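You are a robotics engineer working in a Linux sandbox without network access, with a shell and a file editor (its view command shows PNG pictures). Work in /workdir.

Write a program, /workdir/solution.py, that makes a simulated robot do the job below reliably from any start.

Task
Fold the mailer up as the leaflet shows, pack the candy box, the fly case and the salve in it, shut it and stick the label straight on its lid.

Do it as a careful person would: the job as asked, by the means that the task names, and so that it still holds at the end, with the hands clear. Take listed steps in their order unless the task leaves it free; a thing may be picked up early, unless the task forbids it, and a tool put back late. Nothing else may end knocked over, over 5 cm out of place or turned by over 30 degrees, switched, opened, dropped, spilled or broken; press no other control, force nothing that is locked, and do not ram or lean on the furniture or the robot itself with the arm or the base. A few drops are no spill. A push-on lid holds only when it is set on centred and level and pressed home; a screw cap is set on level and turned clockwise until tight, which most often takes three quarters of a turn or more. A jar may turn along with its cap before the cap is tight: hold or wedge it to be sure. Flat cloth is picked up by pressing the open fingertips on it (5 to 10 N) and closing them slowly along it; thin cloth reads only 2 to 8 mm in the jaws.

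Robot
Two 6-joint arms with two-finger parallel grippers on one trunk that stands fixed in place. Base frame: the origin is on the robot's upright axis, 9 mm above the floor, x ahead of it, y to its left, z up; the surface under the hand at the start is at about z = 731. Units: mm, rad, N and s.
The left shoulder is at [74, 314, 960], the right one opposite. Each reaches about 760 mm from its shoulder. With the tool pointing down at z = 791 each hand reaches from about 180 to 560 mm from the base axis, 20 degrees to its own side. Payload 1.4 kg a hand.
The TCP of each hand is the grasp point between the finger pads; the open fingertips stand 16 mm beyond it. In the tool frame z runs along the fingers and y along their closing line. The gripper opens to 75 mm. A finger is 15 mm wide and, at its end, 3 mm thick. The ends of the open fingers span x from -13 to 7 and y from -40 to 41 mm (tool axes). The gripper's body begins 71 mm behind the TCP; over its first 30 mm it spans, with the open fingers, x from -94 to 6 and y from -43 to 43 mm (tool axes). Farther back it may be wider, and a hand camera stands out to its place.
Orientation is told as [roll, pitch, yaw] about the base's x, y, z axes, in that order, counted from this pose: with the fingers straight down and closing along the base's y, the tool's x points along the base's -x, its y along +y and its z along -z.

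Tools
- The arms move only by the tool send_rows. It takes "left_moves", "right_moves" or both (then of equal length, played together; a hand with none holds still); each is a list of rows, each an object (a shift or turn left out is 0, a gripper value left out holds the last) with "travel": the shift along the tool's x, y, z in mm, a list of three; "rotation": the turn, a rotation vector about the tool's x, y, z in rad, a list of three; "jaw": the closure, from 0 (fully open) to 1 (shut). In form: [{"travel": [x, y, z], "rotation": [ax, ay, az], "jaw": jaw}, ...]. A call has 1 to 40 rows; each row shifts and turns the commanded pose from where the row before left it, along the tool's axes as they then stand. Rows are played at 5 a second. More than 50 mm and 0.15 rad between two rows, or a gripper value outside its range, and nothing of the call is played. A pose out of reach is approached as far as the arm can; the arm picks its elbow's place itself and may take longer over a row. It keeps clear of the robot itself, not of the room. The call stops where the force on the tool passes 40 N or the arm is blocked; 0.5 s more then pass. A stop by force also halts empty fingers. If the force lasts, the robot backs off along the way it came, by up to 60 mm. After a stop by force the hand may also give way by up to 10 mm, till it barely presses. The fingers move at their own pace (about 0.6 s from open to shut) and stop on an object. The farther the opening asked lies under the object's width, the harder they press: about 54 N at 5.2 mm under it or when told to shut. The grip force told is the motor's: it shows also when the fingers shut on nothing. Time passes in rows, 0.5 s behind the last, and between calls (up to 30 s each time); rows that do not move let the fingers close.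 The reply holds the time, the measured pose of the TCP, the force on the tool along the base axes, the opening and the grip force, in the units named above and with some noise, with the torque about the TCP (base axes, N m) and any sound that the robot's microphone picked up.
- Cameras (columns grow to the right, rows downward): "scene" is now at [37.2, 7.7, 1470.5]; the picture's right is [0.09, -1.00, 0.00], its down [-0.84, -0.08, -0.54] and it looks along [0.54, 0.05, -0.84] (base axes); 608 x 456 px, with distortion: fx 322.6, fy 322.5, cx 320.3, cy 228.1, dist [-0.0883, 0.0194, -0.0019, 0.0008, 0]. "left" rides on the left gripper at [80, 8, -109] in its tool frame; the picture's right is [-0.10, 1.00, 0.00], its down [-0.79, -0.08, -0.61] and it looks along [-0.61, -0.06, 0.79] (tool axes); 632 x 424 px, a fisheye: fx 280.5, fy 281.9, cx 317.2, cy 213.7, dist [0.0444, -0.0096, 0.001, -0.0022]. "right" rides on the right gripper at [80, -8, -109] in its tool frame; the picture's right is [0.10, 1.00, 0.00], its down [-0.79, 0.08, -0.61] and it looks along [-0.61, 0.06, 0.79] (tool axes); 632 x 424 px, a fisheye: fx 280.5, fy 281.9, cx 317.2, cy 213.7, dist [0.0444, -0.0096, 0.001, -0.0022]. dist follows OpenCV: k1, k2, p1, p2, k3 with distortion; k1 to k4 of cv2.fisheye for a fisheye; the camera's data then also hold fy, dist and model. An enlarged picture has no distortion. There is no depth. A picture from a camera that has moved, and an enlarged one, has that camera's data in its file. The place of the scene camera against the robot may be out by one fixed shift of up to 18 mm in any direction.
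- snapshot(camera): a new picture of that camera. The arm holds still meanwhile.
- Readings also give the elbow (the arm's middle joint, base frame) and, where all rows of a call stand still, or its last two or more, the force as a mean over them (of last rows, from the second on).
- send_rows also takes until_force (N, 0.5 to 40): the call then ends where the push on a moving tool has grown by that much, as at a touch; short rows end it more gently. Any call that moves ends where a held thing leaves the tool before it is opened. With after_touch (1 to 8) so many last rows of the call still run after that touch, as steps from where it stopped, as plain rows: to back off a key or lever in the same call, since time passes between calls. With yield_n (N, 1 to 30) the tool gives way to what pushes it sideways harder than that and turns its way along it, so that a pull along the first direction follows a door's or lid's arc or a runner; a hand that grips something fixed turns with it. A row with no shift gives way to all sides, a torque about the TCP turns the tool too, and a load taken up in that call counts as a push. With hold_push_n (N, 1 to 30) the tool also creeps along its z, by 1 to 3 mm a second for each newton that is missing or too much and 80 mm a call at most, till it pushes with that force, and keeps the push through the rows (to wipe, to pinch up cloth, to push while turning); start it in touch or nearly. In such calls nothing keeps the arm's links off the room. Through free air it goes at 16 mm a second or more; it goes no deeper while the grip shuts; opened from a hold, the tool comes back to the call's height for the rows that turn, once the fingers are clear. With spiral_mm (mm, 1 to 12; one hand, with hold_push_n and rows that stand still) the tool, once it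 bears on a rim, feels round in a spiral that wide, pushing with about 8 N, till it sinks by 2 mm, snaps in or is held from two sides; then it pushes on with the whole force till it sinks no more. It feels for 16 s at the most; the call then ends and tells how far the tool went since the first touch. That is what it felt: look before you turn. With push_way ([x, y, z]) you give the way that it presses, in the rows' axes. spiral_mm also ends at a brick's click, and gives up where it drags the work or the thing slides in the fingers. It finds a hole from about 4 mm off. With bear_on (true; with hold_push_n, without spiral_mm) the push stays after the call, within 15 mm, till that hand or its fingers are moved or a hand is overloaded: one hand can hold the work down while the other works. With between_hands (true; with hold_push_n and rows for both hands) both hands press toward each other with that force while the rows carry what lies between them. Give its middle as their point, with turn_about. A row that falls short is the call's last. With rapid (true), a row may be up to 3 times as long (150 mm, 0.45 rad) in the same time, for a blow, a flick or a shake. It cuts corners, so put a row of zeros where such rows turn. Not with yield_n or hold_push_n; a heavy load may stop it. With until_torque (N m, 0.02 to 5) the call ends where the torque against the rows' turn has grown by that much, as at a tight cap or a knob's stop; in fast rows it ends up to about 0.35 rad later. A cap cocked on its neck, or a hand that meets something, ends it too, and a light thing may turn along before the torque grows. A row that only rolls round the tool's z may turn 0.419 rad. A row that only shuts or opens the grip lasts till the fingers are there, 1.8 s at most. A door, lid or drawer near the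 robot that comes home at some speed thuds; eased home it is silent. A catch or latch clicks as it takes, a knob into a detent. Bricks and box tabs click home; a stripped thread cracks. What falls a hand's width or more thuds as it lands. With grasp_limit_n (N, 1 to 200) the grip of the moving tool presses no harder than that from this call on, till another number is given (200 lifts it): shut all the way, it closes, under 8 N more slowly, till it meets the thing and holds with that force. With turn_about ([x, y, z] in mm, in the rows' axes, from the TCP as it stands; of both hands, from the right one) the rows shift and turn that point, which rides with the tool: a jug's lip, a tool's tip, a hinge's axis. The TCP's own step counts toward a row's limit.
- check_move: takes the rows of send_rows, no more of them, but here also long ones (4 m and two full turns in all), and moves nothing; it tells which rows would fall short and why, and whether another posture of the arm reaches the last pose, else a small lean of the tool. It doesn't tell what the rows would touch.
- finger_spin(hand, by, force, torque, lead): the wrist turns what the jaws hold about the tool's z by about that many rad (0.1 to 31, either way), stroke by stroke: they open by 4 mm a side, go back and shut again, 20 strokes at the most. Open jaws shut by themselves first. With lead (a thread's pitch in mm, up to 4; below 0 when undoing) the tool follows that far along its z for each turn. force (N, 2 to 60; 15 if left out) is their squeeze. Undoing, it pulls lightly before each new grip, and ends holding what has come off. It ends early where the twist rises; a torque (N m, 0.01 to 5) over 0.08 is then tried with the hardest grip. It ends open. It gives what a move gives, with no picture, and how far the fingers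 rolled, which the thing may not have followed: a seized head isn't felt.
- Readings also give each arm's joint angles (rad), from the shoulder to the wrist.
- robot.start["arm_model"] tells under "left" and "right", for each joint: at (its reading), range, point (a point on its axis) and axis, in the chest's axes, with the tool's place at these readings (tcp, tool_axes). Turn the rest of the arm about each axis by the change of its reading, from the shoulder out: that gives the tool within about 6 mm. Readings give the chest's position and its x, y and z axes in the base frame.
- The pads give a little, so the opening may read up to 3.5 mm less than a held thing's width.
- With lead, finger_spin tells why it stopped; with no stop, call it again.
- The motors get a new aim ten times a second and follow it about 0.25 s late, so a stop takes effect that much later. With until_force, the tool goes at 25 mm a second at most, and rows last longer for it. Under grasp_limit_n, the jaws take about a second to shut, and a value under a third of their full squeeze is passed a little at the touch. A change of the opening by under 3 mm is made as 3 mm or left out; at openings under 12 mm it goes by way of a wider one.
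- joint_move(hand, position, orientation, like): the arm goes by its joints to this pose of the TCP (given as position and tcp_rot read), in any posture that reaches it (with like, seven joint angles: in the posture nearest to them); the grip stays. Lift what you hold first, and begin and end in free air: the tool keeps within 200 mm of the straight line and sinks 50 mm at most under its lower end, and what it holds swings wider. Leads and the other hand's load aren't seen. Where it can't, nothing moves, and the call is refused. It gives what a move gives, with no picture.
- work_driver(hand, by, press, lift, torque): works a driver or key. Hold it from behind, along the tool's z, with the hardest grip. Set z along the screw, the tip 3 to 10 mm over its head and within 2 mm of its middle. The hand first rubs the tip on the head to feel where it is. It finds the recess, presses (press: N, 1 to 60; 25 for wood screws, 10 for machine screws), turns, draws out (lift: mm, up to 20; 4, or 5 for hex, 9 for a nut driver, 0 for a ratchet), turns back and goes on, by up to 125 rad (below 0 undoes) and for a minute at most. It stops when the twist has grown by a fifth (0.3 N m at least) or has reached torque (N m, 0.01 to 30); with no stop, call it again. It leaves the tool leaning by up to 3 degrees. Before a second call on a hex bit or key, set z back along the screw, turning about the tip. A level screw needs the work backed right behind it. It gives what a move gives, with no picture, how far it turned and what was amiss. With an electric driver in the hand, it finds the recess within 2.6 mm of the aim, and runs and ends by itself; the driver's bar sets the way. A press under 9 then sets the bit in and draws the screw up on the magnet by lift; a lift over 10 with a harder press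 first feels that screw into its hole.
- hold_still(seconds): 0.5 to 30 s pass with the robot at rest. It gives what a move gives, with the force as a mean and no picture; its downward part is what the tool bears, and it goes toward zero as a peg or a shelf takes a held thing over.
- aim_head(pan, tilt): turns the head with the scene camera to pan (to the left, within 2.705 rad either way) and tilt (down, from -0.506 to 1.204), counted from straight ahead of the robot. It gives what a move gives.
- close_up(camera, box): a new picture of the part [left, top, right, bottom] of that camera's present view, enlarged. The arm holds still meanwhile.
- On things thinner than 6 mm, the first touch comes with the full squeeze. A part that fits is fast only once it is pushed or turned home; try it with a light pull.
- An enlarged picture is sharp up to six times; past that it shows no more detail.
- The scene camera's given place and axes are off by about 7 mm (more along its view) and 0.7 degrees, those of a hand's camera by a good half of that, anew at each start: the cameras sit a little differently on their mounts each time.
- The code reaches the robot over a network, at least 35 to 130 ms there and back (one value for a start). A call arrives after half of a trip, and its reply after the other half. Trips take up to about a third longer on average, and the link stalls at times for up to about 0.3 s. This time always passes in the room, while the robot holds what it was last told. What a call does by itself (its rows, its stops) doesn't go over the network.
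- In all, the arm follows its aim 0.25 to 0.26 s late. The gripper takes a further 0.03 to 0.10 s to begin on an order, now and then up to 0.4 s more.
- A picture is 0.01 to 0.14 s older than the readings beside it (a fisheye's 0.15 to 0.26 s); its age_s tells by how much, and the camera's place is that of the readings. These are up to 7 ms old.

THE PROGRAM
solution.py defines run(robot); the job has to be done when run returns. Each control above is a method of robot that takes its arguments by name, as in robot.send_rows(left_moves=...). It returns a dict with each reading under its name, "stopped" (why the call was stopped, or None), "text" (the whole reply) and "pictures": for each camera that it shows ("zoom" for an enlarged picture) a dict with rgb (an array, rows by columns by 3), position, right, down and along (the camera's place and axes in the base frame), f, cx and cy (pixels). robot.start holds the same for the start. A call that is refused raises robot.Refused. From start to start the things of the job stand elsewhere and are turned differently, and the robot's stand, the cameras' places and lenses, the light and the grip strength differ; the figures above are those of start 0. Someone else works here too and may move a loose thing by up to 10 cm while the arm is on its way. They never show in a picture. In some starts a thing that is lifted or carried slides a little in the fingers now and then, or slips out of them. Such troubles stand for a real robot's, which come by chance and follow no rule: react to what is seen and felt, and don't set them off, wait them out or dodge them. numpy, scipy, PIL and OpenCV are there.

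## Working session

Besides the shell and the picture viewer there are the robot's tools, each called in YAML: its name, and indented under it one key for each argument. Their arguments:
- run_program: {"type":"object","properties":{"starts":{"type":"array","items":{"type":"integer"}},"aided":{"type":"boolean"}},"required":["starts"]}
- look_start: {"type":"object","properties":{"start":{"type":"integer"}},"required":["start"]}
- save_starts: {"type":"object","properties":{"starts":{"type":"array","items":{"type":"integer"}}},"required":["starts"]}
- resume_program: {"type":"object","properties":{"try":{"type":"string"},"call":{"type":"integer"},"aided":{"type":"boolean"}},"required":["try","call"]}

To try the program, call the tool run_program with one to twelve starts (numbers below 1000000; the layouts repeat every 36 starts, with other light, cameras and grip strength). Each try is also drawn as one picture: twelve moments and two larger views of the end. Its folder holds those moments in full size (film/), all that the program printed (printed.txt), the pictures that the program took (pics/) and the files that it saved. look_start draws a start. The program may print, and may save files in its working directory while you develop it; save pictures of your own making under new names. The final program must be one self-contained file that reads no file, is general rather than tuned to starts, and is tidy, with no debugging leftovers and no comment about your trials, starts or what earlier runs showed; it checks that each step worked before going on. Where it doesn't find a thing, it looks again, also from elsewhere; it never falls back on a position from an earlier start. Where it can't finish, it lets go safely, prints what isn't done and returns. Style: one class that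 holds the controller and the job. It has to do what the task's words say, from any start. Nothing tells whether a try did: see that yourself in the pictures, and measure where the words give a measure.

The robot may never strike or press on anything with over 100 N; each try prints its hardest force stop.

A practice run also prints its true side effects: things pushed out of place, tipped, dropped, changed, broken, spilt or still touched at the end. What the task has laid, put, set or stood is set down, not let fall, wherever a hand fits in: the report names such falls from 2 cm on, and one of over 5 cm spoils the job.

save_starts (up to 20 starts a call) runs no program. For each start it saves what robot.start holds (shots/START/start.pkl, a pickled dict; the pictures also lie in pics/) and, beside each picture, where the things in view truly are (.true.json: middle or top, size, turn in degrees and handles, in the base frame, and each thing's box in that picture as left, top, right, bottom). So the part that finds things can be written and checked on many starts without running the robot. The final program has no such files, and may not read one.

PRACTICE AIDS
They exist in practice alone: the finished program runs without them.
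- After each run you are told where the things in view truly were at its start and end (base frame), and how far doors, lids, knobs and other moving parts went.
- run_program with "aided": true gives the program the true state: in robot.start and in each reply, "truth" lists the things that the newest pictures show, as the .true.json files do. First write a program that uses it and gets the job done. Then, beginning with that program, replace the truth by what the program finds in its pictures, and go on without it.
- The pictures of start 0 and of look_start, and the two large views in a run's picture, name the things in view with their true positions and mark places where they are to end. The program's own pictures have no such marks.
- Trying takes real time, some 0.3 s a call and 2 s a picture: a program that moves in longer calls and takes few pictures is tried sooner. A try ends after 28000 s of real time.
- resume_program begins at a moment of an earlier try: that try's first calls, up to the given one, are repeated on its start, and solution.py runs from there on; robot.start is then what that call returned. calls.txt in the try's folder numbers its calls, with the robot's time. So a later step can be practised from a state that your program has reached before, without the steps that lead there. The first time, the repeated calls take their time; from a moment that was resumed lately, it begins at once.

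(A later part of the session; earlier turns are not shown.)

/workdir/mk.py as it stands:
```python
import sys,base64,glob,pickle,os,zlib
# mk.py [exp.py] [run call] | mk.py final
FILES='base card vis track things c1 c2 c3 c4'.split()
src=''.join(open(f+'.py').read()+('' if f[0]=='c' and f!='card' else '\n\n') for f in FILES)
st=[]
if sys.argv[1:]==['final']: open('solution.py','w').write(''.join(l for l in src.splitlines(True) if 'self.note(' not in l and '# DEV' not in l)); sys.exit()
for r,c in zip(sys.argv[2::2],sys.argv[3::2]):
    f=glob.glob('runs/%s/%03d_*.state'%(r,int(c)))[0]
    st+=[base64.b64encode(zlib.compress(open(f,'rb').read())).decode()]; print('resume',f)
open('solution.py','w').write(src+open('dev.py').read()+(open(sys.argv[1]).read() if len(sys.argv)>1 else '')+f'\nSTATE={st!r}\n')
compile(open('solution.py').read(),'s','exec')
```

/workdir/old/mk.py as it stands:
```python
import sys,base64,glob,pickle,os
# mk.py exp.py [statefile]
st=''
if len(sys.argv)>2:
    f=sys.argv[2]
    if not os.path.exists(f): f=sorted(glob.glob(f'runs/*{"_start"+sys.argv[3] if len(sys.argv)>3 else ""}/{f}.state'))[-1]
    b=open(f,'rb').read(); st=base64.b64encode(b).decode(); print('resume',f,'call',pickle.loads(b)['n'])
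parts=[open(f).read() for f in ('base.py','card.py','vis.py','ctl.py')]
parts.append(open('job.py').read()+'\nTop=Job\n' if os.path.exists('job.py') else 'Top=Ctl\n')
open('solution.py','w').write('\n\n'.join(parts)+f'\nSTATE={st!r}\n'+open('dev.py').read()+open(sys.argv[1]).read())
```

View /workdir/a.png

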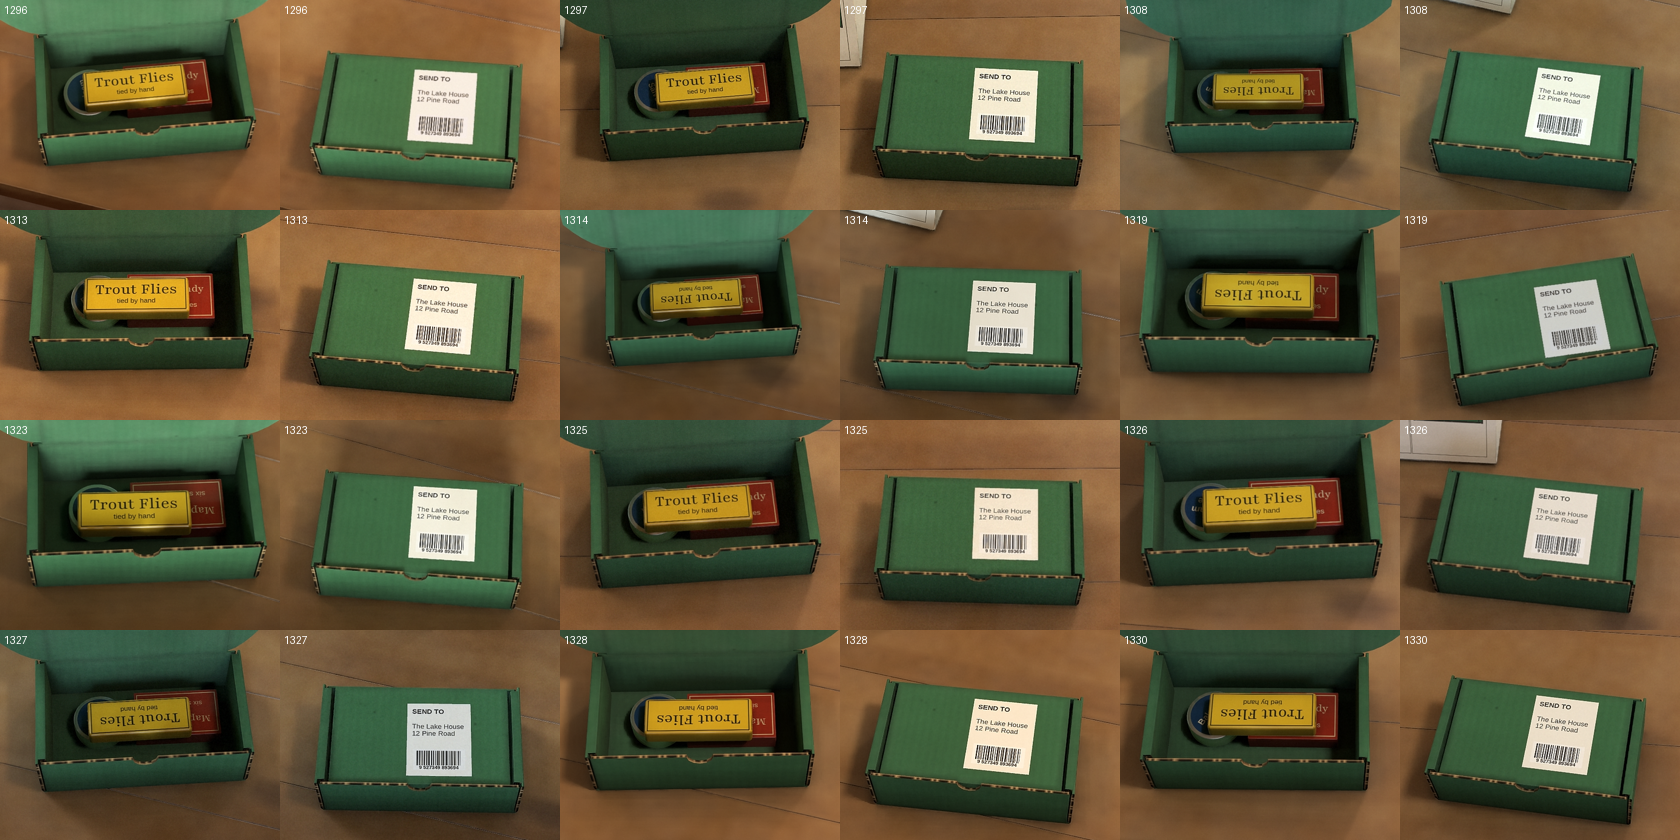

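```bash
cd /workdir && awk '$1+0>=78 && $1+0<=92' runs/115_start1308/trace.txt | cut -c1-170; sed -n 1,32p runs/115_start1308/printed.txt | cut -c1-130; grep -A12 "label by" runs/115_start1308/printed.txt | cut -c1-150 | head -16; echo; awk '$1+0>=378 && $1+0<=389' runs/115_start1314/trace.txt | cut -c1-170; sed -n '/def pull_side/,/def roll_side/p' c3.py
```

```text
83 rub:5 L -2,143,10 e -3,0,-2 F -2,1,2 w0.0  R -50,178,14 e 2,-1,1 F -0,1,4 w0.0 | 
84 rub:6 L -2,143,6 e -3,0,8 F -2,2,14 w0.0  R -57,178,2 e -5,-1,3 F -10,1,31 w0.0 | 
86 let_go:4 L -3,141,7 e -5,-4,1 F -0,-1,4 w24.8  R -41,177,7 e 8,1,3 F 0,-0,6 w24.9 | x=365 y=-142
87 let_go:5 L -2,145,19 e -4,-1,-2 F -1,0,-1 w75.0  R -51,177,17 e -2,0,-3 F 1,0,-2 w74.7 | x=362 yaw=118
88 withdraw:4 L -100,495,241 e -2,0,2 F -3,-0,-2 w75.0  R -99,306,232 e -1,1,-7 F -4,-2,-3 w74.7 | 
[39 look] 34s | err 0,0,0.0 at 370,-149,122
  # left cal 9 [-2.2 -0.5  1.3 -0.7] 0.54 0.3
[71 look] 61s | err 0,-0,0.0 at 370,-149,122
  # right cal 8 [-1.  -0.8  1.  -0.6] 0.62 0.0
  # recentre [-30.6   0.9  -5.4] [-10.6   4.5  -2.1]
  # stroke left 0 10 (50, 25, 12)
  # stroke right 0 8 (90, 15, 20)
  STOP 85 ['slide:1496', 'rub:957', 'move:784', 'play:2011'] stopped in row 1 (right hand): the force on the tool passed its limit
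[91 slide] 81s | err -1,1,-0.0 at 342,-146,118
  # stroke left 0 9 (50, 25, 12)
  # stroke right 0 4 (120, 12, 12)
[103 slide] 99s | err -1,0,-0.7 at 373,-120,119
  # stroke left 0 5 (50, 25, 12)
  # stroke right 0 8 (10, 22, 8)
[115 slide] 117s | err -0,-1,-0.7 at 340,-124,81
  # stroke left 0 4 (90, 15, 20)
  # stroke right 0 10 (10, 22, 8)
[127 slide] 136s | err -0,-1,-0.6 at 328,-105,40
  # stroke left 0 12 (50, 25, 12)
  # stroke right 0 11 (10, 22, 8)
[139 slide] 151s | err 1,-1,-0.4 at 317,-83,2
  # stroke left 0 18 (50, 25, 12)
  # stroke right 0 24 (10, 22, 8)
[151 slide] 165s | err 1,-1,0.1 at 325,-74,-6
  # stroke left 0 13 (50, 25, 12)
  # stroke right 0 21 (50, 25, 12)
[163 slide] 180s | err 1,-1,0.3 at 418,-59,-10
  # stroke left 0 18 (50, 25, 12)
  # stroke right 0 28 (50, 25, 12)
[175 slide] 195s | err 1,-1,-0.5 at 426,-56,-8
[188 raise_inner_l] 226s Lt=8~0 Li=69~78 | err 1,-1,-0.5 at 426,-56,-8
  # first -8 4
  # label by -1 75 0
  # hand sees label (array([ 0.7,  1.2, -4.5]), 0.0)
  STOP 805 ['attempt:1173', 'stick_label:1837', 'move:784', 'play:2011'] stopped in row 8 (right hand): the held thing left the tool; the commanded po
  # held None
[822 stick_label_-_7] 1374s Rw~74 | err 1,-1,0.2 at 432,39,-2
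  # label by -1 75 0
  # hand sees label (array([ 3.4,  5.5, -9.6]), -0.8)
  # held (array([4.2, 6.2]), 0.0)
[863 stick_label_-_7] 1426s | err 1,-1,-0.6 at 431,38,-2
  # label [ -1.8 -23.3  60. ] -2.3
[891 smooth_label] 1468s | err 2,-1,0.3 at 430,38,-2
The mailer is folded, packed, shut and labelled.
                                                                                                                                                      

378 pull_side:6 L -0,157,58 e -0,-0,-0 F 2,1,-3 w2.2 | Lo=19 Lt=52 Li=10 y=15
379 pull_side:6 L -3,144,76 e -3,-0,0 F 0,3,-4 w2.2 | Lo=40 Lt=41 Li=7
380 pull_side:6 L -5,127,87 e -5,-1,-2 F -4,5,-2 w2.2 | Lo=60 Lt=27 Li=3
381 pull_side:6 L -5,110,94 e -5,1,-4 F -4,5,-1 w2.2 | Lo=76 Lt=19 Li=-6
382 pull_side:6 L -2,105,96 e -2,16,-4 F -1,9,1 w2.2 | Lo=80 Li=-8
383 pull_side:6 L -2,105,96 e -2,16,-4 F -1,12,0 w2.2 | 
385 pull_side:9 L -1,137,84 e -1,2,-4 F 7,-2,-3 w2.2 | Lo=51 Lt=32 Li=-2
387 let_go:4 L -2,137,85 e -0,0,0 F -1,1,0 w55.1  R -8,25,11 e 2,-6,3 F 0,-1,1 w25.2 | Lo=44 Lt=35 x=427 y=12
388 let_go:5 L -1,137,100 e 1,-0,0 F -1,-0,-1 w75.1  R -15,31,19 e -5,-0,-4 F 2,-0,-1 w74.7 | B=86 x=425 y=1 yaw=-3
389 withdraw:4 L -207,370,241 e -0,-1,2 F -2,0,-3 w75.1  R -143,427,246 e -3,0,7 F -3,-2,-3 w74.7 | 
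    def pull_side(self, hand):
        """Pull the outer wall upright by the inner one and hold it there, so that it stays half up."""
        grip, outer = self.on_inner(hand, 38), self.folds[hand + " outer"]
        self.hold(OTHER[hand], 12)
        self.come(hand, [grip + (-30, 25, 90), grip], (0, 15, 20), jaw=50)
        self.go(hand, grip, (0, 15, 20), jaw=0, rest=3)
        self.bend(hand, lambda a: rolled(a, min(75 + a / 3, 90), 38), steps(outer, 94, 20),
                  lambda a: (0, max(15 - a / 3, 0), 22), 3, 5)
        self.wait(4)
        self.go(hand, rolled(55, 80, 38), (0, 10, 22))
        self.go(hand, rolled(55, 80, 38), (0, 10, 22), jaw=30)
        self.go(hand, rolled(55, 80, 80), (0, 15, 25))

    def roll_side(self, hand):
```

```bash
cd /workdir && python3 mk.py final && python3 lint.py; cp solution.py old/v115/; md5sum solution.py; wc -l solution.py; grep -n -E "truth|open\(|pickle|\.note|DEV|trial|\.keep|earlier" solution.py; head -24 solution.py; grep -n "#" solution.py | cut -c1-150 | sed -n 1,70p; ls runs | grep -E "start13(3[2-9]|[4-9])" 
```

```text
unused def run
unused def __init__
undefined set()
unused const []
long [] blank3 0 ['print(', 'print(']
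77d64d00cb3d9b9a1a2b278b05748d09  solution.py
1930 solution.py
"""Fold the mailer up, pack the three things in it, shut it and label it.

The head's camera finds the flat blank, and each hand's camera calibrates its soft arm against it. Every fold is made
with one hand holding the card and the other bending it past its place, as it springs back. After each step the hands
move aside and a model of the hinged panels is fitted to a new picture; a step that has not worked is done again.

Lengths are in mm, forces in N, and folds and tilts in degrees. A frame is a 4 x 4 matrix.
"""
import re
from contextlib import suppress
from functools import partial
from itertools import product

import cv2
import numpy as np
from scipy.optimize import least_squares
from scipy.spatial import cKDTree
from scipy.spatial.transform import Rotation as Rot

# Frames and cameras

UP = np.array([0, 0, 1.0])
DOWN = np.diag([-1.0, 1.0, -1.0])  # The tool's axes with the fingers straight down.

20:# Frames and cameras
23:DOWN = np.diag([-1.0, 1.0, -1.0])  # The tool's axes with the fingers straight down.
99:# The arms' model
107:# How far each joint yields beyond its motor: in rad for a N m, and in rad as its load changes sides.
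162:    # A joint whose zero is off meets one of its end stops that much sooner.
198:# The blank's model
214:# The blank's panels in its own frame (x toward the lid, y to the left): parent, fold, crease and outline.
243:# Seeing the flat blank
335:# Seeing the folded mailer
339:# How each panel's frame changes with its angle; the base turns on the table.
503:# Seeing the other things
505:# For each thing: the length and width of its patch, the height at which the patch's middle is seen,
506:# what sets its log colour apart, and the range in which the border to its surroundings may lie.
513:# By how many mm a bright patch looks larger than it is, from close by.
563:        # An edge close to the robot counts for less, as it may be that of the robot's own deck.
589:# The job
591:# For each joint: how far friction leaves it behind (rad), and its motor's stiffness (N m for a rad).
595:# How large an arm's errors may be: those of its base, the joints' zeros, their sag, their play and the camera's mount.
599:# Points at the fingers' ends, in the tool's frame.
605:# Views of the flat blank for a hand's camera: tilt and place.
611:# Small panels, on which a fingertip has the best hold of the flat blank.
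623:# The roll of a side: the outer and the inner wall's angles, how far up the finger bears, the opening, the lean.
626:# What each part of the work asks of the mailer's place: the room that card and hands take up round it (as balls),
627:# the least x and y for the arms' reach, and the best heading.
643:# The things to pack: the width across the grip, and where each is to lie in the mailer.
728:    # The arms
815:            # The robot goes on from where a row has fallen short, and so does the rest of this move.
973:    # Seeing
1019:        # The step may also have changed nothing, but that takes more evidence.
1022:        # While the back wall is low, the lid's weight may tip the base up.
1155:    # Folding the body
1306:            # An ear that points backward hides behind the wing, and is first fetched out from the side.
1451:    # Making room
1569:    # Packing
1652:    # Shutting
1784:    # The label
1842:        # A label that is pinched at a slant turns a little, both as the jaws tilt it and as it is laid down.
1881:            # A label that is neither on the lid nor on the feeder still clings to a finger.
1895:    # The whole job
099_start134
099_start135
099_start136
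099_start139
```

run_program:
  starts: [1334,1335,1336,1337,1338,1339,1340,1341,1342,1343,1354,1365]

```text
start 1334: the program ran to its end; ended at 1485 s after 911 calls; force stops 0; side effects: none; picture: runs/116_start1334/film.png
truly, at the start (base frame, mm): mailer middle [307.0, 38.0, 748.0], turned -93.0 degrees; candy box middle [430.0, 409.0, 755.0], turned -62.0 degrees; mailer inside top [311.0, 38.0, 749.0], turned -93.0 degrees; fly case middle [444.0, 262.0, 755.0], turned -171.0 degrees; salve middle [282.0, 352.0, 755.0], turned -90.0 degrees; label middle [338.0, -286.0, 821.0], turned -66.0 degrees; mailer front wall middle [227.0, 42.0, 748.0], turned to 0.0 degrees (shut 90.0, open 0.0); mailer right front ear middle [223.0, -70.0, 748.0], turned to -0.0 degrees (shut 90.0, open 0.0); mailer right outer wall middle [302.0, -84.0, 748.0], turned to -0.0 degrees (shut 90.0, open 0.0); mailer right wall top middle [301.0, -116.0, 748.0], turned to -0.0 degrees (shut 90.0, open 0.0); mailer back wall middle [388.0, 35.0, 748.0], turned to -0.0 degrees (shut 90.0, open 0.0); mailer right back ear middle [381.0, -78.0, 748.0], turned to 0.0 degrees (shut 90.0, open 0.0); mailer right inner wall middle [299.0, -148.0, 748.0], turned to -0.0 degrees (shut 90.0, open 0.0); mailer left front ear middle [233.0, 154.0, 748.0], turned to -0.0 degrees (shut 90.0, open 0.0); mailer left inner wall middle [316.0, 224.0, 748.0], turned to -0.0 degrees (shut 90.0, open 0.0); mailer left outer wall middle [313.0, 161.0, 748.0], turned to -0.0 degrees (shut 90.0, open 0.0)
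truly, at the end (base frame, mm): mailer middle [421.0, 83.0, 748.0], turned -93.0 degrees; label middle [416.0, 59.0, 805.0], turned -92.0 degrees; label feeder middle [380.0, -267.0, 784.0], turned -66.0 degrees; mailer left wall top middle [425.0, 173.0, 806.0], turned to 82.9 degrees (shut 90.0, open 0.0); mailer left front ear middle [396.0, 174.0, 776.0], turned to 89.4 degrees (shut 90.0, open 0.0); mailer left outer wall middle [426.0, 176.0, 777.0], turned to 89.6 degrees (shut 90.0, open 0.0); mailer left inner wall middle [425.0, 169.0, 778.0], turned to 96.3 degrees (shut 90.0, open 0.0); mailer left lid wing middle [426.0, 163.0, 782.0], turned to 93.8 degrees (shut 90.0, open 0.0); mailer leaflet middle [593.0, 483.0, 879.0], turned -82.0 degrees; mailer front wall middle [369.0, 85.0, 776.0], turned to 89.3 degrees (shut 90.0, open 0.0); mailer tuck flap middle [372.0, 85.0, 776.0], turned to 88.0 degrees (shut 90.0, open 0.0); mailer lid middle [421.0, 83.0, 803.0], turned to 91.5 degrees (shut 90.0, open 0.0); mailer back wall middle [472.0, 80.0, 777.0], turned to 91.2 degrees (shut 90.0, open 0.0)
truly, parts that move: mailer front wall turns from 90 (shut) to 0 (open) degrees: 0 at the start, 0 to 146.9 on the way, 89.3 at the end; mailer right front ear turns from 90 (shut) to 0 (open) degrees: -0 at the start, -27.9 to 160.7 on the way, 89.4 at the end; mailer right outer wall turns from 90 (shut) to 0 (open) degrees: -0 at the start, -0 to 90.5 on the way, 89.5 at the end; mailer right wall top turns from 90 (shut) to 0 (open) degrees: -0 at the start, -0 to 95.3 on the way, 88.1 at the end; mailer back wall turns from 90 (shut) to 0 (open) degrees: -0 at the start, -0.1 to 150.1 on the way, 91.2 at the end; mailer right back ear turns from 90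 (shut) to 0 (open) degrees: 0 at the start, -35.3 to 162.3 on the way, 89.5 at the end; mailer right inner wall turns from 90 (shut) to 0 (open) degrees: -0 at the start, -0 to 129.5 on the way, 91.2 at the end; mailer left front ear turns from 90 (shut) to 0 (open) degrees: -0 at the start, -27.9 to 152.9 on the way, 89.4 at the end
The mailer is folded, packed, shut and labelled.

start 1335: the program ran to its end; ended at 1350 s after 822 calls; force stops 0; side effects: none; picture: runs/116_start1335/film.png
truly, at the start (base frame, mm): mailer middle [372.0, 61.0, 746.0], turned -98.0 degrees; candy box middle [373.0, 482.0, 753.0], turned 21.0 degrees; mailer inside top [376.0, 61.0, 747.0], turned -98.0 degrees; fly case middle [251.0, 395.0, 753.0], turned -74.0 degrees; salve middle [270.0, 281.0, 753.0], turned -98.0 degrees; label middle [517.0, -245.0, 819.0], turned -83.0 degrees; mailer front wall middle [293.0, 72.0, 746.0], turned to 0.0 degrees (shut 90.0, open 0.0); mailer right front ear middle [278.0, -39.0, 746.0], turned to -0.0 degrees (shut 90.0, open 0.0); mailer right outer wall middle [355.0, -60.0, 746.0], turned to -0.0 degrees (shut 90.0, open 0.0); mailer left front ear middle [309.0, 184.0, 746.0], turned to -0.0 degrees (shut 90.0, open 0.0); mailer right wall top middle [350.0, -92.0, 746.0], turned to -0.0 degrees (shut 90.0, open 0.0); mailer right inner wall middle [346.0, -123.0, 746.0], turned to -0.0 degrees (shut 90.0, open 0.0); mailer left outer wall middle [389.0, 182.0, 746.0], turned to -0.0 degrees (shut 90.0, open 0.0); mailer back wall middle [452.0, 50.0, 746.0], turned to -0.0 degrees (shut 90.0, open 0.0); mailer right back ear middle [434.0, -61.0, 746.0], turned to 0.0 degrees (shut 90.0, open 0.0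); mailer left wall top middle [394.0, 215.0, 746.0], turned to -0.0 degrees (shut 90.0, open 0.0)
truly, at the end (base frame, mm): mailer middle [427.0, 42.0, 746.0], turned -90.0 degrees; label middle [428.0, 21.0, 803.0], turned -91.0 degrees; mailer leaflet middle [554.0, 493.0, 877.0], turned -82.0 degrees; mailer left wall top middle [427.0, 132.0, 804.0], turned to 82.7 degrees (shut 90.0, open 0.0); mailer left front ear middle [397.0, 132.0, 773.0], turned to 89.4 degrees (shut 90.0, open 0.0); mailer left outer wall middle [427.0, 136.0, 775.0], turned to 89.6 degrees (shut 90.0, open 0.0); mailer left inner wall middle [427.0, 129.0, 776.0], turned to 96.6 degrees (shut 90.0, open 0.0); mailer left lid wing middle [428.0, 122.0, 780.0], turned to 95.3 degrees (shut 90.0, open 0.0); label feeder middle [562.0, -239.0, 782.0], turned -83.0 degrees
truly, parts that move: mailer front wall turns from 90 (shut) to 0 (open) degrees: 0 at the start, 0 to 148.2 on the way, 89.3 at the end; mailer right front ear turns from 90 (shut) to 0 (open) degrees: -0 at the start, -33.2 to 162.1 on the way, 89.4 at the end; mailer right outer wall turns from 90 (shut) to 0 (open) degrees: -0 at the start, -0 to 90.5 on the way, 89.5 at the end; mailer left front ear turns from 90 (shut) to 0 (open) degrees: -0 at the start, -33.2 to 155 on the way, 89.4 at the end; mailer right wall top turns from 90 (shut) to 0 (open) degrees: -0 at the start, -0 to 94.2 on the way, 87.8 at the end; mailer right inner wall turns from 90 (shut) to 0 (open) degrees: -0 at the start, -1.4 to 122.6 on the way, 91.5 at the end; mailer left outer wall turns from 90 (shut) to 0 (open) degrees: -0 at the start, -0 to 90.5 on the way, 89.6 at the end; mailer back wall turns from 90 (shut) to 0 (open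) degrees: -0 at the start, -0.1 to 150.4 on the way, 91.2 at the end
The mailer is folded, packed, shut and labelled.

start 1336: the program ran to its end; ended at 1316 s after 793 calls; force stops 0; side effects: none; picture: runs/116_start1336/film.png
truly, at the start (base frame, mm): mailer middle [414.0, 31.0, 747.0], turned -102.0 degrees; candy box middle [531.0, 331.0, 754.0], turned 128.0 degrees; mailer inside top [418.0, 30.0, 748.0], turned -102.0 degrees; fly case middle [339.0, 345.0, 754.0], turned -138.0 degrees; salve middle [321.0, 243.0, 754.0], turned 101.0 degrees; label middle [468.0, -218.0, 821.0], turned -122.0 degrees; mailer right front ear middle [314.0, -63.0, 747.0], turned to -0.0 degrees (shut 90.0, open 0.0); mailer left front ear middle [359.0, 157.0, 747.0], turned to -0.0 degrees (shut 90.0, open 0.0); mailer front wall middle [336.0, 47.0, 747.0], turned to 0.0 degrees (shut 90.0, open 0.0); mailer left wall top middle [445.0, 183.0, 747.0], turned to -0.0 degrees (shut 90.0, open 0.0); mailer left inner wall middle [452.0, 214.0, 747.0], turned to -0.0 degrees (shut 90.0, open 0.0); mailer left outer wall middle [439.0, 151.0, 747.0], turned to -0.0 degrees (shut 90.0, open 0.0); mailer right outer wall middle [390.0, -89.0, 747.0], turned to -0.0 degrees (shut 90.0, open 0.0); mailer right wall top middle [383.0, -121.0, 747.0], turned to -0.0 degrees (shut 90.0, open 0.0); mailer right inner wall middle [377.0, -152.0, 747.0], turned to -0.0 degrees (shut 90.0, open 0.0); mailer left back ear middle [514.0, 125.0, 747.0], turned to 0.0 degrees (shut 90.0, open 0.0)
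truly, at the end (base frame, mm): mailer middle [441.0, 72.0, 747.0], turned -95.0 degrees; label middle [441.0, 49.0, 804.0], turned -96.0 degrees; mailer left wall top middle [449.0, 162.0, 805.0], turned to 84.5 degrees (shut 90.0, open 0.0); mailer left front ear middle [420.0, 164.0, 775.0], turned to 89.4 degrees (shut 90.0, open 0.0); label feeder middle [506.0, -242.0, 783.0], turned -122.0 degrees; mailer left outer wall middle [450.0, 165.0, 776.0], turned to 89.5 degrees (shut 90.0, open 0.0); mailer left inner wall middle [449.0, 158.0, 777.0], turned to 94.7 degrees (shut 90.0, open 0.0); mailer left lid wing middle [450.0, 151.0, 782.0], turned to 96.3 degrees (shut 90.0, open 0.0); mailer front wall middle [390.0, 77.0, 776.0], turned to 89.3 degrees (shut 90.0, open 0.0); mailer tuck flap middle [393.0, 76.0, 775.0], turned to 88.1 degrees (shut 90.0, open 0.0); mailer lid middle [442.0, 72.0, 802.0], turned to 91.5 degrees (shut 90.0, open 0.0)
truly, parts that move: mailer right front ear turns from 90 (shut) to 0 (open) degrees: -0 at the start, -31.4 to 165.6 on the way, 89.4 at the end; mailer left front ear turns from 90 (shut) to 0 (open) degrees: -0 at the start, -31.4 to 152.9 on the way, 89.4 at the end; mailer front wall turns from 90 (shut) to 0 (open) degrees: 0 at the start, 0 to 147.8 on the way, 89.3 at the end; mailer left wall top turns from 90 (shut) to 0 (open) degrees: -0 at the start, -0 to 94.8 on the way, 84.5 at the end; mailer left inner wall turns from 90 (shut) to 0 (open) degrees: -0 at the start, -0 to 131.5 on the way, 94.7 at the end; mailer left outer wall turns from 90 (shut) to 0 (open) degrees: -0 at the start, -0 to 90.5 on the way, 89.5 at the end; mailer right outer wall turns from 90 (shut) to 0 (open) degrees: -0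 at the start, -0 to 90.6 on the way, 89.5 at the end; mailer right wall top turns from 90 (shut) to 0 (open) degrees: -0 at the start, -0 to 93.5 on the way, 88 at the end
The mailer is folded, packed, shut and labelled.

start 1337: the program ran to its end; ended at 1444 s after 887 calls; force stops 0; side effects: none; picture: runs/116_start1337/film.png
truly, at the start (base frame, mm): mailer middle [421.0, 7.0, 733.0], turned 82.0 degrees; candy box middle [473.0, 352.0, 740.0], turned 178.0 degrees; mailer inside top [417.0, 8.0, 735.0], turned 82.0 degrees; fly case middle [376.0, 475.0, 740.0], turned 159.0 degrees; salve middle [400.0, 273.0, 740.0], turned -21.0 degrees; label middle [475.0, -306.0, 807.0], turned -59.0 degrees; mailer right inner wall middle [446.0, 192.0, 733.0], turned to -0.0 degrees (shut 90.0, open 0.0); mailer right wall top middle [442.0, 161.0, 733.0], turned to -0.0 degrees (shut 90.0, open 0.0); label feeder middle [514.0, -282.0, 769.0], turned -59.0 degrees; mailer right back ear middle [357.0, 129.0, 733.0], turned to 0.0 degrees (shut 90.0, open 0.0); mailer right outer wall middle [437.0, 129.0, 733.0], turned to -0.0 degrees (shut 90.0, open 0.0); mailer right lid wing middle [276.0, 131.0, 733.0], turned to 0.0 degrees (shut 90.0, open 0.0); mailer right front ear middle [514.0, 108.0, 733.0], turned to -0.0 degrees (shut 90.0, open 0.0); mailer left inner wall middle [395.0, -177.0, 733.0], turned to -0.0 degrees (shut 90.0, open 0.0); mailer back wall middle [341.0, 18.0, 733.0], turned to -0.0 degrees (shut 90.0, open 0.0); mailer left wall top middle [400.0, -146.0, 733.0], turned to -0.0 degrees (shut 90.0, open 0.0)
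truly, at the end (base frame, mm): mailer middle [449.0, 46.0, 733.0], turned -92.0 degrees; label middle [446.0, 25.0, 790.0], turned -91.0 degrees; label feeder middle [514.0, -282.0, 769.0], turned -59.0 degrees; mailer left wall top middle [453.0, 136.0, 791.0], turned to 84.0 degrees (shut 90.0, open 0.0); mailer left front ear middle [424.0, 137.0, 761.0], turned to 89.4 degrees (shut 90.0, open 0.0); mailer left outer wall middle [453.0, 139.0, 762.0], turned to 89.5 degrees (shut 90.0, open 0.0); mailer left inner wall middle [453.0, 132.0, 764.0], turned to 95.2 degrees (shut 90.0, open 0.0); mailer left lid wing middle [454.0, 126.0, 768.0], turned to 95.3 degrees (shut 90.0, open 0.0)
truly, parts that move: mailer right inner wall turns from 90 (shut) to 0 (open) degrees: -0 at the start, -0.1 to 129.4 on the way, 91.6 at the end; mailer right wall top turns from 90 (shut) to 0 (open) degrees: -0 at the start, -0 to 94.1 on the way, 87.6 at the end; mailer right back ear turns from 90 (shut) to 0 (open) degrees: 0 at the start, -39.2 to 153.1 on the way, 89.5 at the end; mailer right outer wall turns from 90 (shut) to 0 (open) degrees: -0 at the start, -0 to 90.5 on the way, 89.5 at the end; mailer right lid wing turns from 90 (shut) to 0 (open) degrees: 0 at the start, -14.1 to 163.6 on the way, 95.8 at the end; mailer right front ear turns from 90 (shut) to 0 (open) degrees: -0 at the start, -27.9 to 162.3 on the way, 89.4 at the end; mailer left inner wall turns from 90 (shut) to 0 (open) degrees: -0 at the start, -0 to 128.9 on the way, 95.2 at the end; mailer back wall turns from 90 (shut) to 0 (open) degrees: -0 at the start, -0.1 to 151.1 on the way, 91.2 at the end
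The mailer is folded, packed, shut and labelled.

start 1338: the program ran to its end; ended at 1381 s after 870 calls; force stops 0; side effects: none; picture: runs/116_start1338/film.png
truly, at the start (base frame, mm): mailer middle [468.0, -123.0, 734.0], turned -98.0 degrees; candy box middle [623.0, 238.0, 741.0], turned -91.0 degrees; mailer inside top [472.0, -123.0, 736.0], turned -98.0 degrees; fly case middle [500.0, 245.0, 741.0], turned -75.0 degrees; salve middle [618.0, 113.0, 741.0], turned 170.0 degrees; label middle [567.0, -363.0, 808.0], turned -132.0 degrees; mailer front wall middle [389.0, -111.0, 734.0], turned to 0.0 degrees (shut 90.0, open 0.0); mailer right front ear middle [374.0, -223.0, 734.0], turned to -0.0 degrees (shut 90.0, open 0.0); mailer right outer wall middle [451.0, -244.0, 734.0], turned to -0.0 degrees (shut 90.0, open 0.0); mailer right wall top middle [446.0, -276.0, 734.0], turned to -0.0 degrees (shut 90.0, open 0.0); mailer left front ear middle [406.0, 0.0, 734.0], turned to -0.0 degrees (shut 90.0, open 0.0); mailer right inner wall middle [441.0, -307.0, 734.0], turned to -0.0 degrees (shut 90.0, open 0.0); mailer back wall middle [548.0, -134.0, 734.0], turned to -0.0 degrees (shut 90.0, open 0.0); mailer right back ear middle [530.0, -245.0, 734.0], turned to 0.0 degrees (shut 90.0, open 0.0); mailer left outer wall middle [485.0, -2.0, 734.0], turned to -0.0 degrees (shut 90.0, open 0.0); mailer left wall top middle [490.0, 30.0, 734.0], turned to -0.0 degrees (shut 90.0, open 0.0)
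truly, at the end (base frame, mm): mailer middle [460.0, 24.0, 734.0], turned -94.0 degrees; label middle [461.0, 4.0, 792.0], turned -94.0 degrees; mailer left wall top middle [466.0, 114.0, 793.0], turned to 83.5 degrees (shut 90.0, open 0.0); mailer left front ear middle [437.0, 116.0, 762.0], turned to 89.4 degrees (shut 90.0, open 0.0); mailer left outer wall middle [466.0, 118.0, 764.0], turned to 89.6 degrees (shut 90.0, open 0.0); mailer left inner wall middle [466.0, 110.0, 765.0], turned to 95.8 degrees (shut 90.0, open 0.0); mailer left lid wing middle [467.0, 104.0, 769.0], turned to 95.3 degrees (shut 90.0, open 0.0); label feeder middle [600.0, -394.0, 770.0], turned -132.0 degrees
truly, parts that move: mailer front wall turns from 90 (shut) to 0 (open) degrees: 0 at the start, 0 to 151.5 on the way, 89.3 at the end; mailer right front ear turns from 90 (shut) to 0 (open) degrees: -0 at the start, -46.2 to 163.3 on the way, 89.4 at the end; mailer right outer wall turns from 90 (shut) to 0 (open) degrees: -0 at the start, -0 to 90.5 on the way, 89.5 at the end; mailer right wall top turns from 90 (shut) to 0 (open) degrees: -0 at the start, -0 to 94.3 on the way, 88 at the end; mailer left front ear turns from 90 (shut) to 0 (open) degrees: -0 at the start, -46.2 to 157.5 on the way, 89.4 at the end; mailer right inner wall turns from 90 (shut) to 0 (open) degrees: -0 at the start, -0 to 128.6 on the way, 91.3 at the end; mailer back wall turns from 90 (shut) to 0 (open) degrees: -0 at the start, -2.2 to 149.9 on the way, 91.2 at the end; mailer right back ear turns from 90 (shut) to 0 (open) degrees: 0 at the start, -34.4 to 158.2 on the way, 89.5 at the end
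The mailer is folded, packed, shut and labelled.

start 1339: the program ran to its end; ended at 1414 s after 837 calls; force stops 0; side effects: none; picture: runs/116_start1339/film.png
truly, at the start (base frame, mm): mailer middle [339.0, 132.0, 738.0], turned -94.0 degrees; candy box middle [433.0, 466.0, 745.0], turned -62.0 degrees; mailer inside top [343.0, 132.0, 739.0], turned -94.0 degrees; fly case middle [376.0, 590.0, 745.0], turned -144.0 degrees; salve middle [272.0, 436.0, 745.0], turned 0.0 degrees; label middle [607.0, -137.0, 812.0], turned -65.0 degrees; mailer right front ear middle [253.0, 25.0, 738.0], turned to -0.0 degrees (shut 90.0, open 0.0); mailer right outer wall middle [331.0, 10.0, 738.0], turned to -0.0 degrees (shut 90.0, open 0.0); mailer right wall top middle [329.0, -22.0, 738.0], turned to -0.0 degrees (shut 90.0, open 0.0); mailer left inner wall middle [351.0, 318.0, 738.0], turned to -0.0 degrees (shut 90.0, open 0.0); mailer left wall top middle [349.0, 287.0, 738.0], turned to -0.0 degrees (shut 90.0, open 0.0); mailer left front ear middle [267.0, 249.0, 738.0], turned to -0.0 degrees (shut 90.0, open 0.0); mailer right inner wall middle [327.0, -54.0, 738.0], turned to 0.0 degrees (shut 90.0, open 0.0); mailer left outer wall middle [347.0, 254.0, 738.0], turned to -0.0 degrees (shut 90.0, open 0.0); mailer front wall middle [259.0, 137.0, 738.0], turned to 0.0 degrees (shut 90.0, open 0.0); mailer right back ear middle [411.0, 15.0, 738.0], turned to 0.0 degrees (shut 90.0, open 0.0)
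truly, at the end (base frame, mm): mailer middle [419.0, 41.0, 738.0], turned -94.0 degrees; label middle [414.0, 17.0, 795.0], turned -95.0 degrees; mailer left wall top middle [426.0, 131.0, 796.0], turned to 84.5 degrees (shut 90.0, open 0.0); mailer left front ear middle [396.0, 133.0, 766.0], turned to 89.4 degrees (shut 90.0, open 0.0); mailer left outer wall middle [426.0, 135.0, 767.0], turned to 89.5 degrees (shut 90.0, open 0.0); mailer left inner wall middle [425.0, 127.0, 768.0], turned to 94.7 degrees (shut 90.0, open 0.0); mailer left lid wing middle [426.0, 121.0, 773.0], turned to 96.3 degrees (shut 90.0, open 0.0); mailer leaflet middle [576.0, 588.0, 869.0], turned -76.0 degrees; mailer right wall top middle [413.0, -49.0, 796.0], turned to 88.0 degrees (shut 90.0, open 0.0); mailer front wall middle [368.0, 45.0, 767.0], turned to 89.3 degrees (shut 90.0, open 0.0); mailer tuck flap middle [371.0, 45.0, 766.0], turned to 88.0 degrees (shut 90.0, open 0.0); mailer right front ear middle [384.0, -47.0, 766.0], turned to 89.4 degrees (shut 90.0, open 0.0)
truly, parts that move: mailer right front ear turns from 90 (shut) to 0 (open) degrees: -0 at the start, -27.9 to 162.1 on the way, 89.4 at the end; mailer right outer wall turns from 90 (shut) to 0 (open) degrees: -0 at the start, -0 to 90.5 on the way, 89.5 at the end; mailer right wall top turns from 90 (shut) to 0 (open) degrees: -0 at the start, -0 to 94.6 on the way, 88 at the end; mailer left inner wall turns from 90 (shut) to 0 (open) degrees: -0 at the start, -0 to 133 on the way, 94.7 at the end; mailer left wall top turns from 90 (shut) to 0 (open) degrees: -0 at the start, -0 to 95.6 on the way, 84.5 at the end; mailer left front ear turns from 90 (shut) to 0 (open) degrees: -0 at the start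, -27.9 to 154.3 on the way, 89.4 at the end; mailer right inner wall turns from 90 (shut) to 0 (open) degrees: 0 at the start, 0 to 130.3 on the way, 91.3 at the end; mailer left outer wall turns from 90 (shut) to 0 (open) degrees: -0 at the start, -0 to 90.5 on the way, 89.5 at the end
The mailer is folded, packed, shut and labelled.

start 1340: the program ran to its end; ended at 1404 s after 859 calls; force stops 0; side effects: none; picture: runs/116_start1340/film.png
truly, at the start (base frame, mm): mailer middle [342.0, 111.0, 741.0], turned -113.0 degrees; candy box middle [226.0, 449.0, 748.0], turned -177.0 degrees; mailer inside top [346.0, 109.0, 742.0], turned -113.0 degrees; fly case middle [357.0, 449.0, 748.0], turned 23.0 degrees; salve middle [232.0, 308.0, 748.0], turned -109.0 degrees; label middle [431.0, -227.0, 814.0], turned -121.0 degrees; mailer right outer wall middle [294.0, -1.0, 741.0], turned to -0.0 degrees (shut 90.0, open 0.0); mailer right wall top middle [281.0, -31.0, 741.0], turned to -0.0 degrees (shut 90.0, open 0.0); mailer right inner wall middle [268.0, -60.0, 741.0], turned to -0.0 degrees (shut 90.0, open 0.0); mailer right front ear middle [225.0, 39.0, 741.0], turned to -0.0 degrees (shut 90.0, open 0.0); mailer right back ear middle [370.0, -24.0, 741.0], turned to 0.0 degrees (shut 90.0, open 0.0); mailer front wall middle [269.0, 143.0, 741.0], turned to 0.0 degrees (shut 90.0, open 0.0); mailer back wall middle [416.0, 79.0, 741.0], turned to -0.0 degrees (shut 90.0, open 0.0); mailer right lid wing middle [448.0, -47.0, 741.0], turned to 0.0 degrees (shut 90.0, open 0.0); mailer left inner wall middle [417.0, 282.0, 741.0], turned to -0.0 degrees (shut 90.0, open 0.0); mailer left front ear middle [315.0, 246.0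, 741.0], turned to -0.0 degrees (shut 90.0, open 0.0)
truly, at the end (base frame, mm): mailer middle [435.0, 56.0, 741.0], turned -91.0 degrees; label middle [437.0, 33.0, 798.0], turned -91.0 degrees; label feeder middle [470.0, -250.0, 777.0], turned -121.0 degrees; mailer leaflet middle [564.0, 507.0, 872.0], turned -82.0 degrees; mailer left wall top middle [436.0, 146.0, 799.0], turned to 81.1 degrees (shut 90.0, open 0.0); mailer left front ear middle [407.0, 147.0, 768.0], turned to 89.4 degrees (shut 90.0, open 0.0); mailer left outer wall middle [436.0, 150.0, 770.0], turned to 89.6 degrees (shut 90.0, open 0.0); mailer left inner wall middle [436.0, 143.0, 771.0], turned to 98.1 degrees (shut 90.0, open 0.0); mailer left lid wing middle [437.0, 135.0, 775.0], turned to 97.2 degrees (shut 90.0, open 0.0); mailer front wall middle [383.0, 57.0, 769.0], turned to 89.3 degrees (shut 90.0, open 0.0); mailer tuck flap middle [386.0, 57.0, 768.0], turned to 88.0 degrees (shut 90.0, open 0.0); mailer lid middle [435.0, 56.0, 796.0], turned to 91.5 degrees (shut 90.0, open 0.0)
truly, parts that move: mailer right outer wall turns from 90 (shut) to 0 (open) degrees: -0 at the start, -0 to 90.5 on the way, 89.5 at the end; mailer right wall top turns from 90 (shut) to 0 (open) degrees: -0 at the start, -0 to 94.5 on the way, 89.9 at the end; mailer right inner wall turns from 90 (shut) to 0 (open) degrees: -0 at the start, -0 to 122.9 on the way, 89.4 at the end; mailer right front ear turns from 90 (shut) to 0 (open) degrees: -0 at the start, -33.1 to 160.5 on the way, 89.4 at the end; mailer right back ear turns from 90 (shut) to 0 (open) degrees: 0 at the start, -33.6 to 163.9 on the way, 89.5 at the end; mailer front wall turns from 90 (shut) to 0 (open) degrees: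 0 at the start, 0 to 148.2 on the way, 89.3 at the end; mailer back wall turns from 90 (shut) to 0 (open) degrees: -0 at the start, -0.1 to 149.7 on the way, 91.2 at the end; mailer right lid wing turns from 90 (shut) to 0 (open) degrees: 0 at the start, -16.2 to 161.6 on the way, 94.8 at the end
The mailer is folded, packed, shut and labelled.

start 1341: the program ran to its end; ended at 1292 s after 776 calls; force stops 0; side effects: none; picture: runs/116_start1341/film.png
truly, at the start (base frame, mm): mailer middle [466.0, -45.0, 745.0], turned -86.0 degrees; candy box middle [498.0, 421.0, 752.0], turned 57.0 degrees; mailer inside top [470.0, -44.0, 747.0], turned -86.0 degrees; fly case middle [532.0, 279.0, 752.0], turned 175.0 degrees; salve middle [419.0, 302.0, 752.0], turned 92.0 degrees; label middle [478.0, -323.0, 819.0], turned -120.0 degrees; mailer front wall middle [386.0, -50.0, 745.0], turned to 0.0 degrees (shut 90.0, open 0.0); mailer right front ear middle [395.0, -162.0, 745.0], turned to -0.0 degrees (shut 90.0, open 0.0); mailer left inner wall middle [454.0, 141.0, 745.0], turned to -0.0 degrees (shut 90.0, open 0.0); mailer left wall top middle [456.0, 110.0, 745.0], turned to -0.0 degrees (shut 90.0, open 0.0); mailer left front ear middle [380.0, 62.0, 745.0], turned to -0.0 degrees (shut 90.0, open 0.0); mailer right outer wall middle [474.0, -167.0, 745.0], turned to -0.0 degrees (shut 90.0, open 0.0); mailer left outer wall middle [458.0, 78.0, 745.0], turned to -0.0 degrees (shut 90.0, open 0.0); mailer right wall top middle [477.0, -199.0, 745.0], turned to -0.0 degrees (shut 90.0, open 0.0); mailer right inner wall middle [479.0, -230.0, 745.0], turned to -0.0 degrees (shut 90.0, open 0.0); mailer left back ear middle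 [538.0, 73.0, 745.0], turned to 0.0 degrees (shut 90.0, open 0.0)
truly, at the end (base frame, mm): mailer middle [437.0, 44.0, 745.0], turned -89.0 degrees; label middle [440.0, 24.0, 803.0], turned -89.0 degrees; label feeder middle [517.0, -345.0, 781.0], turned -120.0 degrees; mailer left wall top middle [434.0, 134.0, 804.0], turned to 84.1 degrees (shut 90.0, open 0.0); mailer left front ear middle [405.0, 134.0, 773.0], turned to 89.4 degrees (shut 90.0, open 0.0); mailer left outer wall middle [434.0, 138.0, 775.0], turned to 89.5 degrees (shut 90.0, open 0.0); mailer left inner wall middle [434.0, 131.0, 776.0], turned to 95.1 degrees (shut 90.0, open 0.0); mailer left lid wing middle [436.0, 124.0, 780.0], turned to 95.9 degrees (shut 90.0, open 0.0); mailer front wall middle [385.0, 43.0, 774.0], turned to 89.3 degrees (shut 90.0, open 0.0); mailer tuck flap middle [388.0, 43.0, 773.0], turned to 88.1 degrees (shut 90.0, open 0.0); mailer right wall top middle [439.0, -46.0, 804.0], turned to 88.0 degrees (shut 90.0, open 0.0)
truly, parts that move: mailer front wall turns from 90 (shut) to 0 (open) degrees: 0 at the start, 0 to 147.4 on the way, 89.3 at the end; mailer right front ear turns from 90 (shut) to 0 (open) degrees: -0 at the start, -30.1 to 160.1 on the way, 89.4 at the end; mailer left inner wall turns from 90 (shut) to 0 (open) degrees: -0 at the start, -5.8 to 132 on the way, 95.1 at the end; mailer left wall top turns from 90 (shut) to 0 (open) degrees: -0 at the start, -0 to 94.5 on the way, 84.1 at the end; mailer left front ear turns from 90 (shut) to 0 (open) degrees: -0 at the start, -30.1 to 154.1 on the way, 89.4 at the end; mailer right outer wall turns from 90 (shut) to 0 (open) degrees: -0 at the start, -0 to 90.5 on the way, 89.5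 at the end; mailer left outer wall turns from 90 (shut) to 0 (open) degrees: -0 at the start, -0 to 90.5 on the way, 89.5 at the end; mailer right wall top turns from 90 (shut) to 0 (open) degrees: -0 at the start, -0 to 94.4 on the way, 88 at the end
The mailer is folded, packed, shut and labelled.

start 1342: the program ran to its end; ended at 1366 s after 854 calls; force stops 0; side effects: none; picture: runs/116_start1342/film.png
truly, at the start (base frame, mm): mailer middle [273.0, -8.0, 735.0], turned -99.0 degrees; candy box middle [415.0, 274.0, 742.0], turned -145.0 degrees; mailer inside top [277.0, -8.0, 736.0], turned -99.0 degrees; fly case middle [414.0, 445.0, 742.0], turned 19.0 degrees; salve middle [239.0, 427.0, 742.0], turned 33.0 degrees; label middle [474.0, -291.0, 808.0], turned -68.0 degrees; mailer left inner wall middle [301.0, 176.0, 735.0], turned to -0.0 degrees (shut 90.0, open 0.0); mailer left wall top middle [296.0, 145.0, 735.0], turned to -0.0 degrees (shut 90.0, open 0.0); mailer back wall middle [352.0, -20.0, 735.0], turned to -0.0 degrees (shut 90.0, open 0.0); mailer front wall middle [193.0, 4.0, 735.0], turned to 0.0 degrees (shut 90.0, open 0.0); mailer right outer wall middle [254.0, -129.0, 735.0], turned to -0.0 degrees (shut 90.0, open 0.0); mailer right back ear middle [334.0, -131.0, 735.0], turned to 0.0 degrees (shut 90.0, open 0.0); mailer right front ear middle [177.0, -107.0, 735.0], turned to -0.0 degrees (shut 90.0, open 0.0); mailer leaflet middle [585.0, 424.0, 866.0], turned -88.0 degrees; mailer right wall top middle [249.0, -161.0, 735.0], turned to -0.0 degrees (shut 90.0, open 0.0); mailer left outer wall middle [291.0, 113.0, 735.0], turned to -0.0 degrees (shut 90.0, open 0.0)
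truly, at the end (base frame, mm): mailer middle [441.0, 26.0, 735.0], turned -86.0 degrees; label middle [442.0, 1.0, 792.0], turned -87.0 degrees; label feeder middle [517.0, -274.0, 771.0], turned -68.0 degrees; mailer leaflet middle [585.0, 424.0, 866.0], turned -88.0 degrees; mailer left wall top middle [435.0, 116.0, 793.0], turned to 81.1 degrees (shut 90.0, open 0.0); mailer left front ear middle [406.0, 114.0, 762.0], turned to 89.4 degrees (shut 90.0, open 0.0); mailer left outer wall middle [435.0, 119.0, 764.0], turned to 89.6 degrees (shut 90.0, open 0.0); mailer left inner wall middle [436.0, 112.0, 765.0], turned to 98.1 degrees (shut 90.0, open 0.0); mailer left lid wing middle [437.0, 106.0, 769.0], turned to 95.5 degrees (shut 90.0, open 0.0); mailer right wall top middle [446.0, -64.0, 793.0], turned to 88.3 degrees (shut 90.0, open 0.0); mailer right front ear middle [417.0, -66.0, 762.0], turned to 89.4 degrees (shut 90.0, open 0.0)
truly, parts that move: mailer left inner wall turns from 90 (shut) to 0 (open) degrees: -0 at the start, -2.2 to 134.4 on the way, 98.1 at the end; mailer left wall top turns from 90 (shut) to 0 (open) degrees: -0 at the start, -0.1 to 94.4 on the way, 81.1 at the end; mailer back wall turns from 90 (shut) to 0 (open) degrees: -0 at the start, -0.1 to 152.9 on the way, 91.2 at the end; mailer front wall turns from 90 (shut) to 0 (open) degrees: 0 at the start, 0 to 146.8 on the way, 89.3 at the end; mailer right outer wall turns from 90 (shut) to 0 (open) degrees: -0 at the start, -0 to 90.5 on the way, 89.5 at the end; mailer right back ear turns from 90 (shut) to 0 (open) degrees: 0 at the start, -46.1 to 172 on the way, 89.5 at the end; mailer right front ear turns from 90 (shut) to 0 (open) degrees: -0 at the start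, -27.9 to 162.5 on the way, 89.4 at the end; mailer right wall top turns from 90 (shut) to 0 (open) degrees: -0 at the start, -0 to 93.8 on the way, 88.3 at the end
The mailer is folded, packed, shut and labelled.

start 1343: the program ran to its end; ended at 1384 s after 799 calls; force stops 0; side effects: none; picture: runs/116_start1343/film.png
truly, at the start (base frame, mm): mailer middle [480.0, -120.0, 733.0], turned -83.0 degrees; candy box middle [409.0, 145.0, 740.0], turned -107.0 degrees; mailer inside top [484.0, -120.0, 734.0], turned -83.0 degrees; fly case middle [465.0, 305.0, 740.0], turned 105.0 degrees; salve middle [382.0, 256.0, 740.0], turned 66.0 degrees; label middle [627.0, -377.0, 807.0], turned -49.0 degrees; mailer front wall middle [400.0, -131.0, 733.0], turned to -0.0 degrees (shut 90.0, open 0.0); mailer left front ear middle [387.0, -19.0, 733.0], turned to -0.0 degrees (shut 90.0, open 0.0); mailer right front ear middle [416.0, -242.0, 733.0], turned to -0.0 degrees (shut 90.0, open 0.0); mailer left inner wall middle [456.0, 64.0, 733.0], turned to -0.0 degrees (shut 90.0, open 0.0); mailer left wall top middle [460.0, 33.0, 733.0], turned to -0.0 degrees (shut 90.0, open 0.0); mailer left outer wall middle [464.0, 1.0, 733.0], turned to -0.0 degrees (shut 90.0, open 0.0); mailer right outer wall middle [496.0, -242.0, 733.0], turned to -0.0 degrees (shut 90.0, open 0.0); mailer right wall top middle [500.0, -274.0, 733.0], turned to -0.0 degrees (shut 90.0, open 0.0); mailer right inner wall middle [504.0, -305.0, 733.0], turned to 0.0 degrees (shut 90.0, open 0.0); mailer back wall middle [560.0, -110.0, 733.0], turned to -0.0 degrees (shut 90.0, open 0.0)
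truly, at the end (base frame, mm): mailer middle [459.0, 48.0, 733.0], turned -82.0 degrees; label middle [464.0, 27.0, 790.0], turned -82.0 degrees; mailer left wall top middle [446.0, 137.0, 791.0], turned to 86.0 degrees (shut 90.0, open 0.0); mailer left front ear middle [417.0, 133.0, 761.0], turned to 89.4 degrees (shut 90.0, open 0.0); mailer left outer wall middle [446.0, 141.0, 762.0], turned to 89.5 degrees (shut 90.0, open 0.0); mailer left inner wall middle [447.0, 133.0, 763.0], turned to 93.2 degrees (shut 90.0, open 0.0); mailer left lid wing middle [449.0, 127.0, 767.0], turned to 95.4 degrees (shut 90.0, open 0.0)
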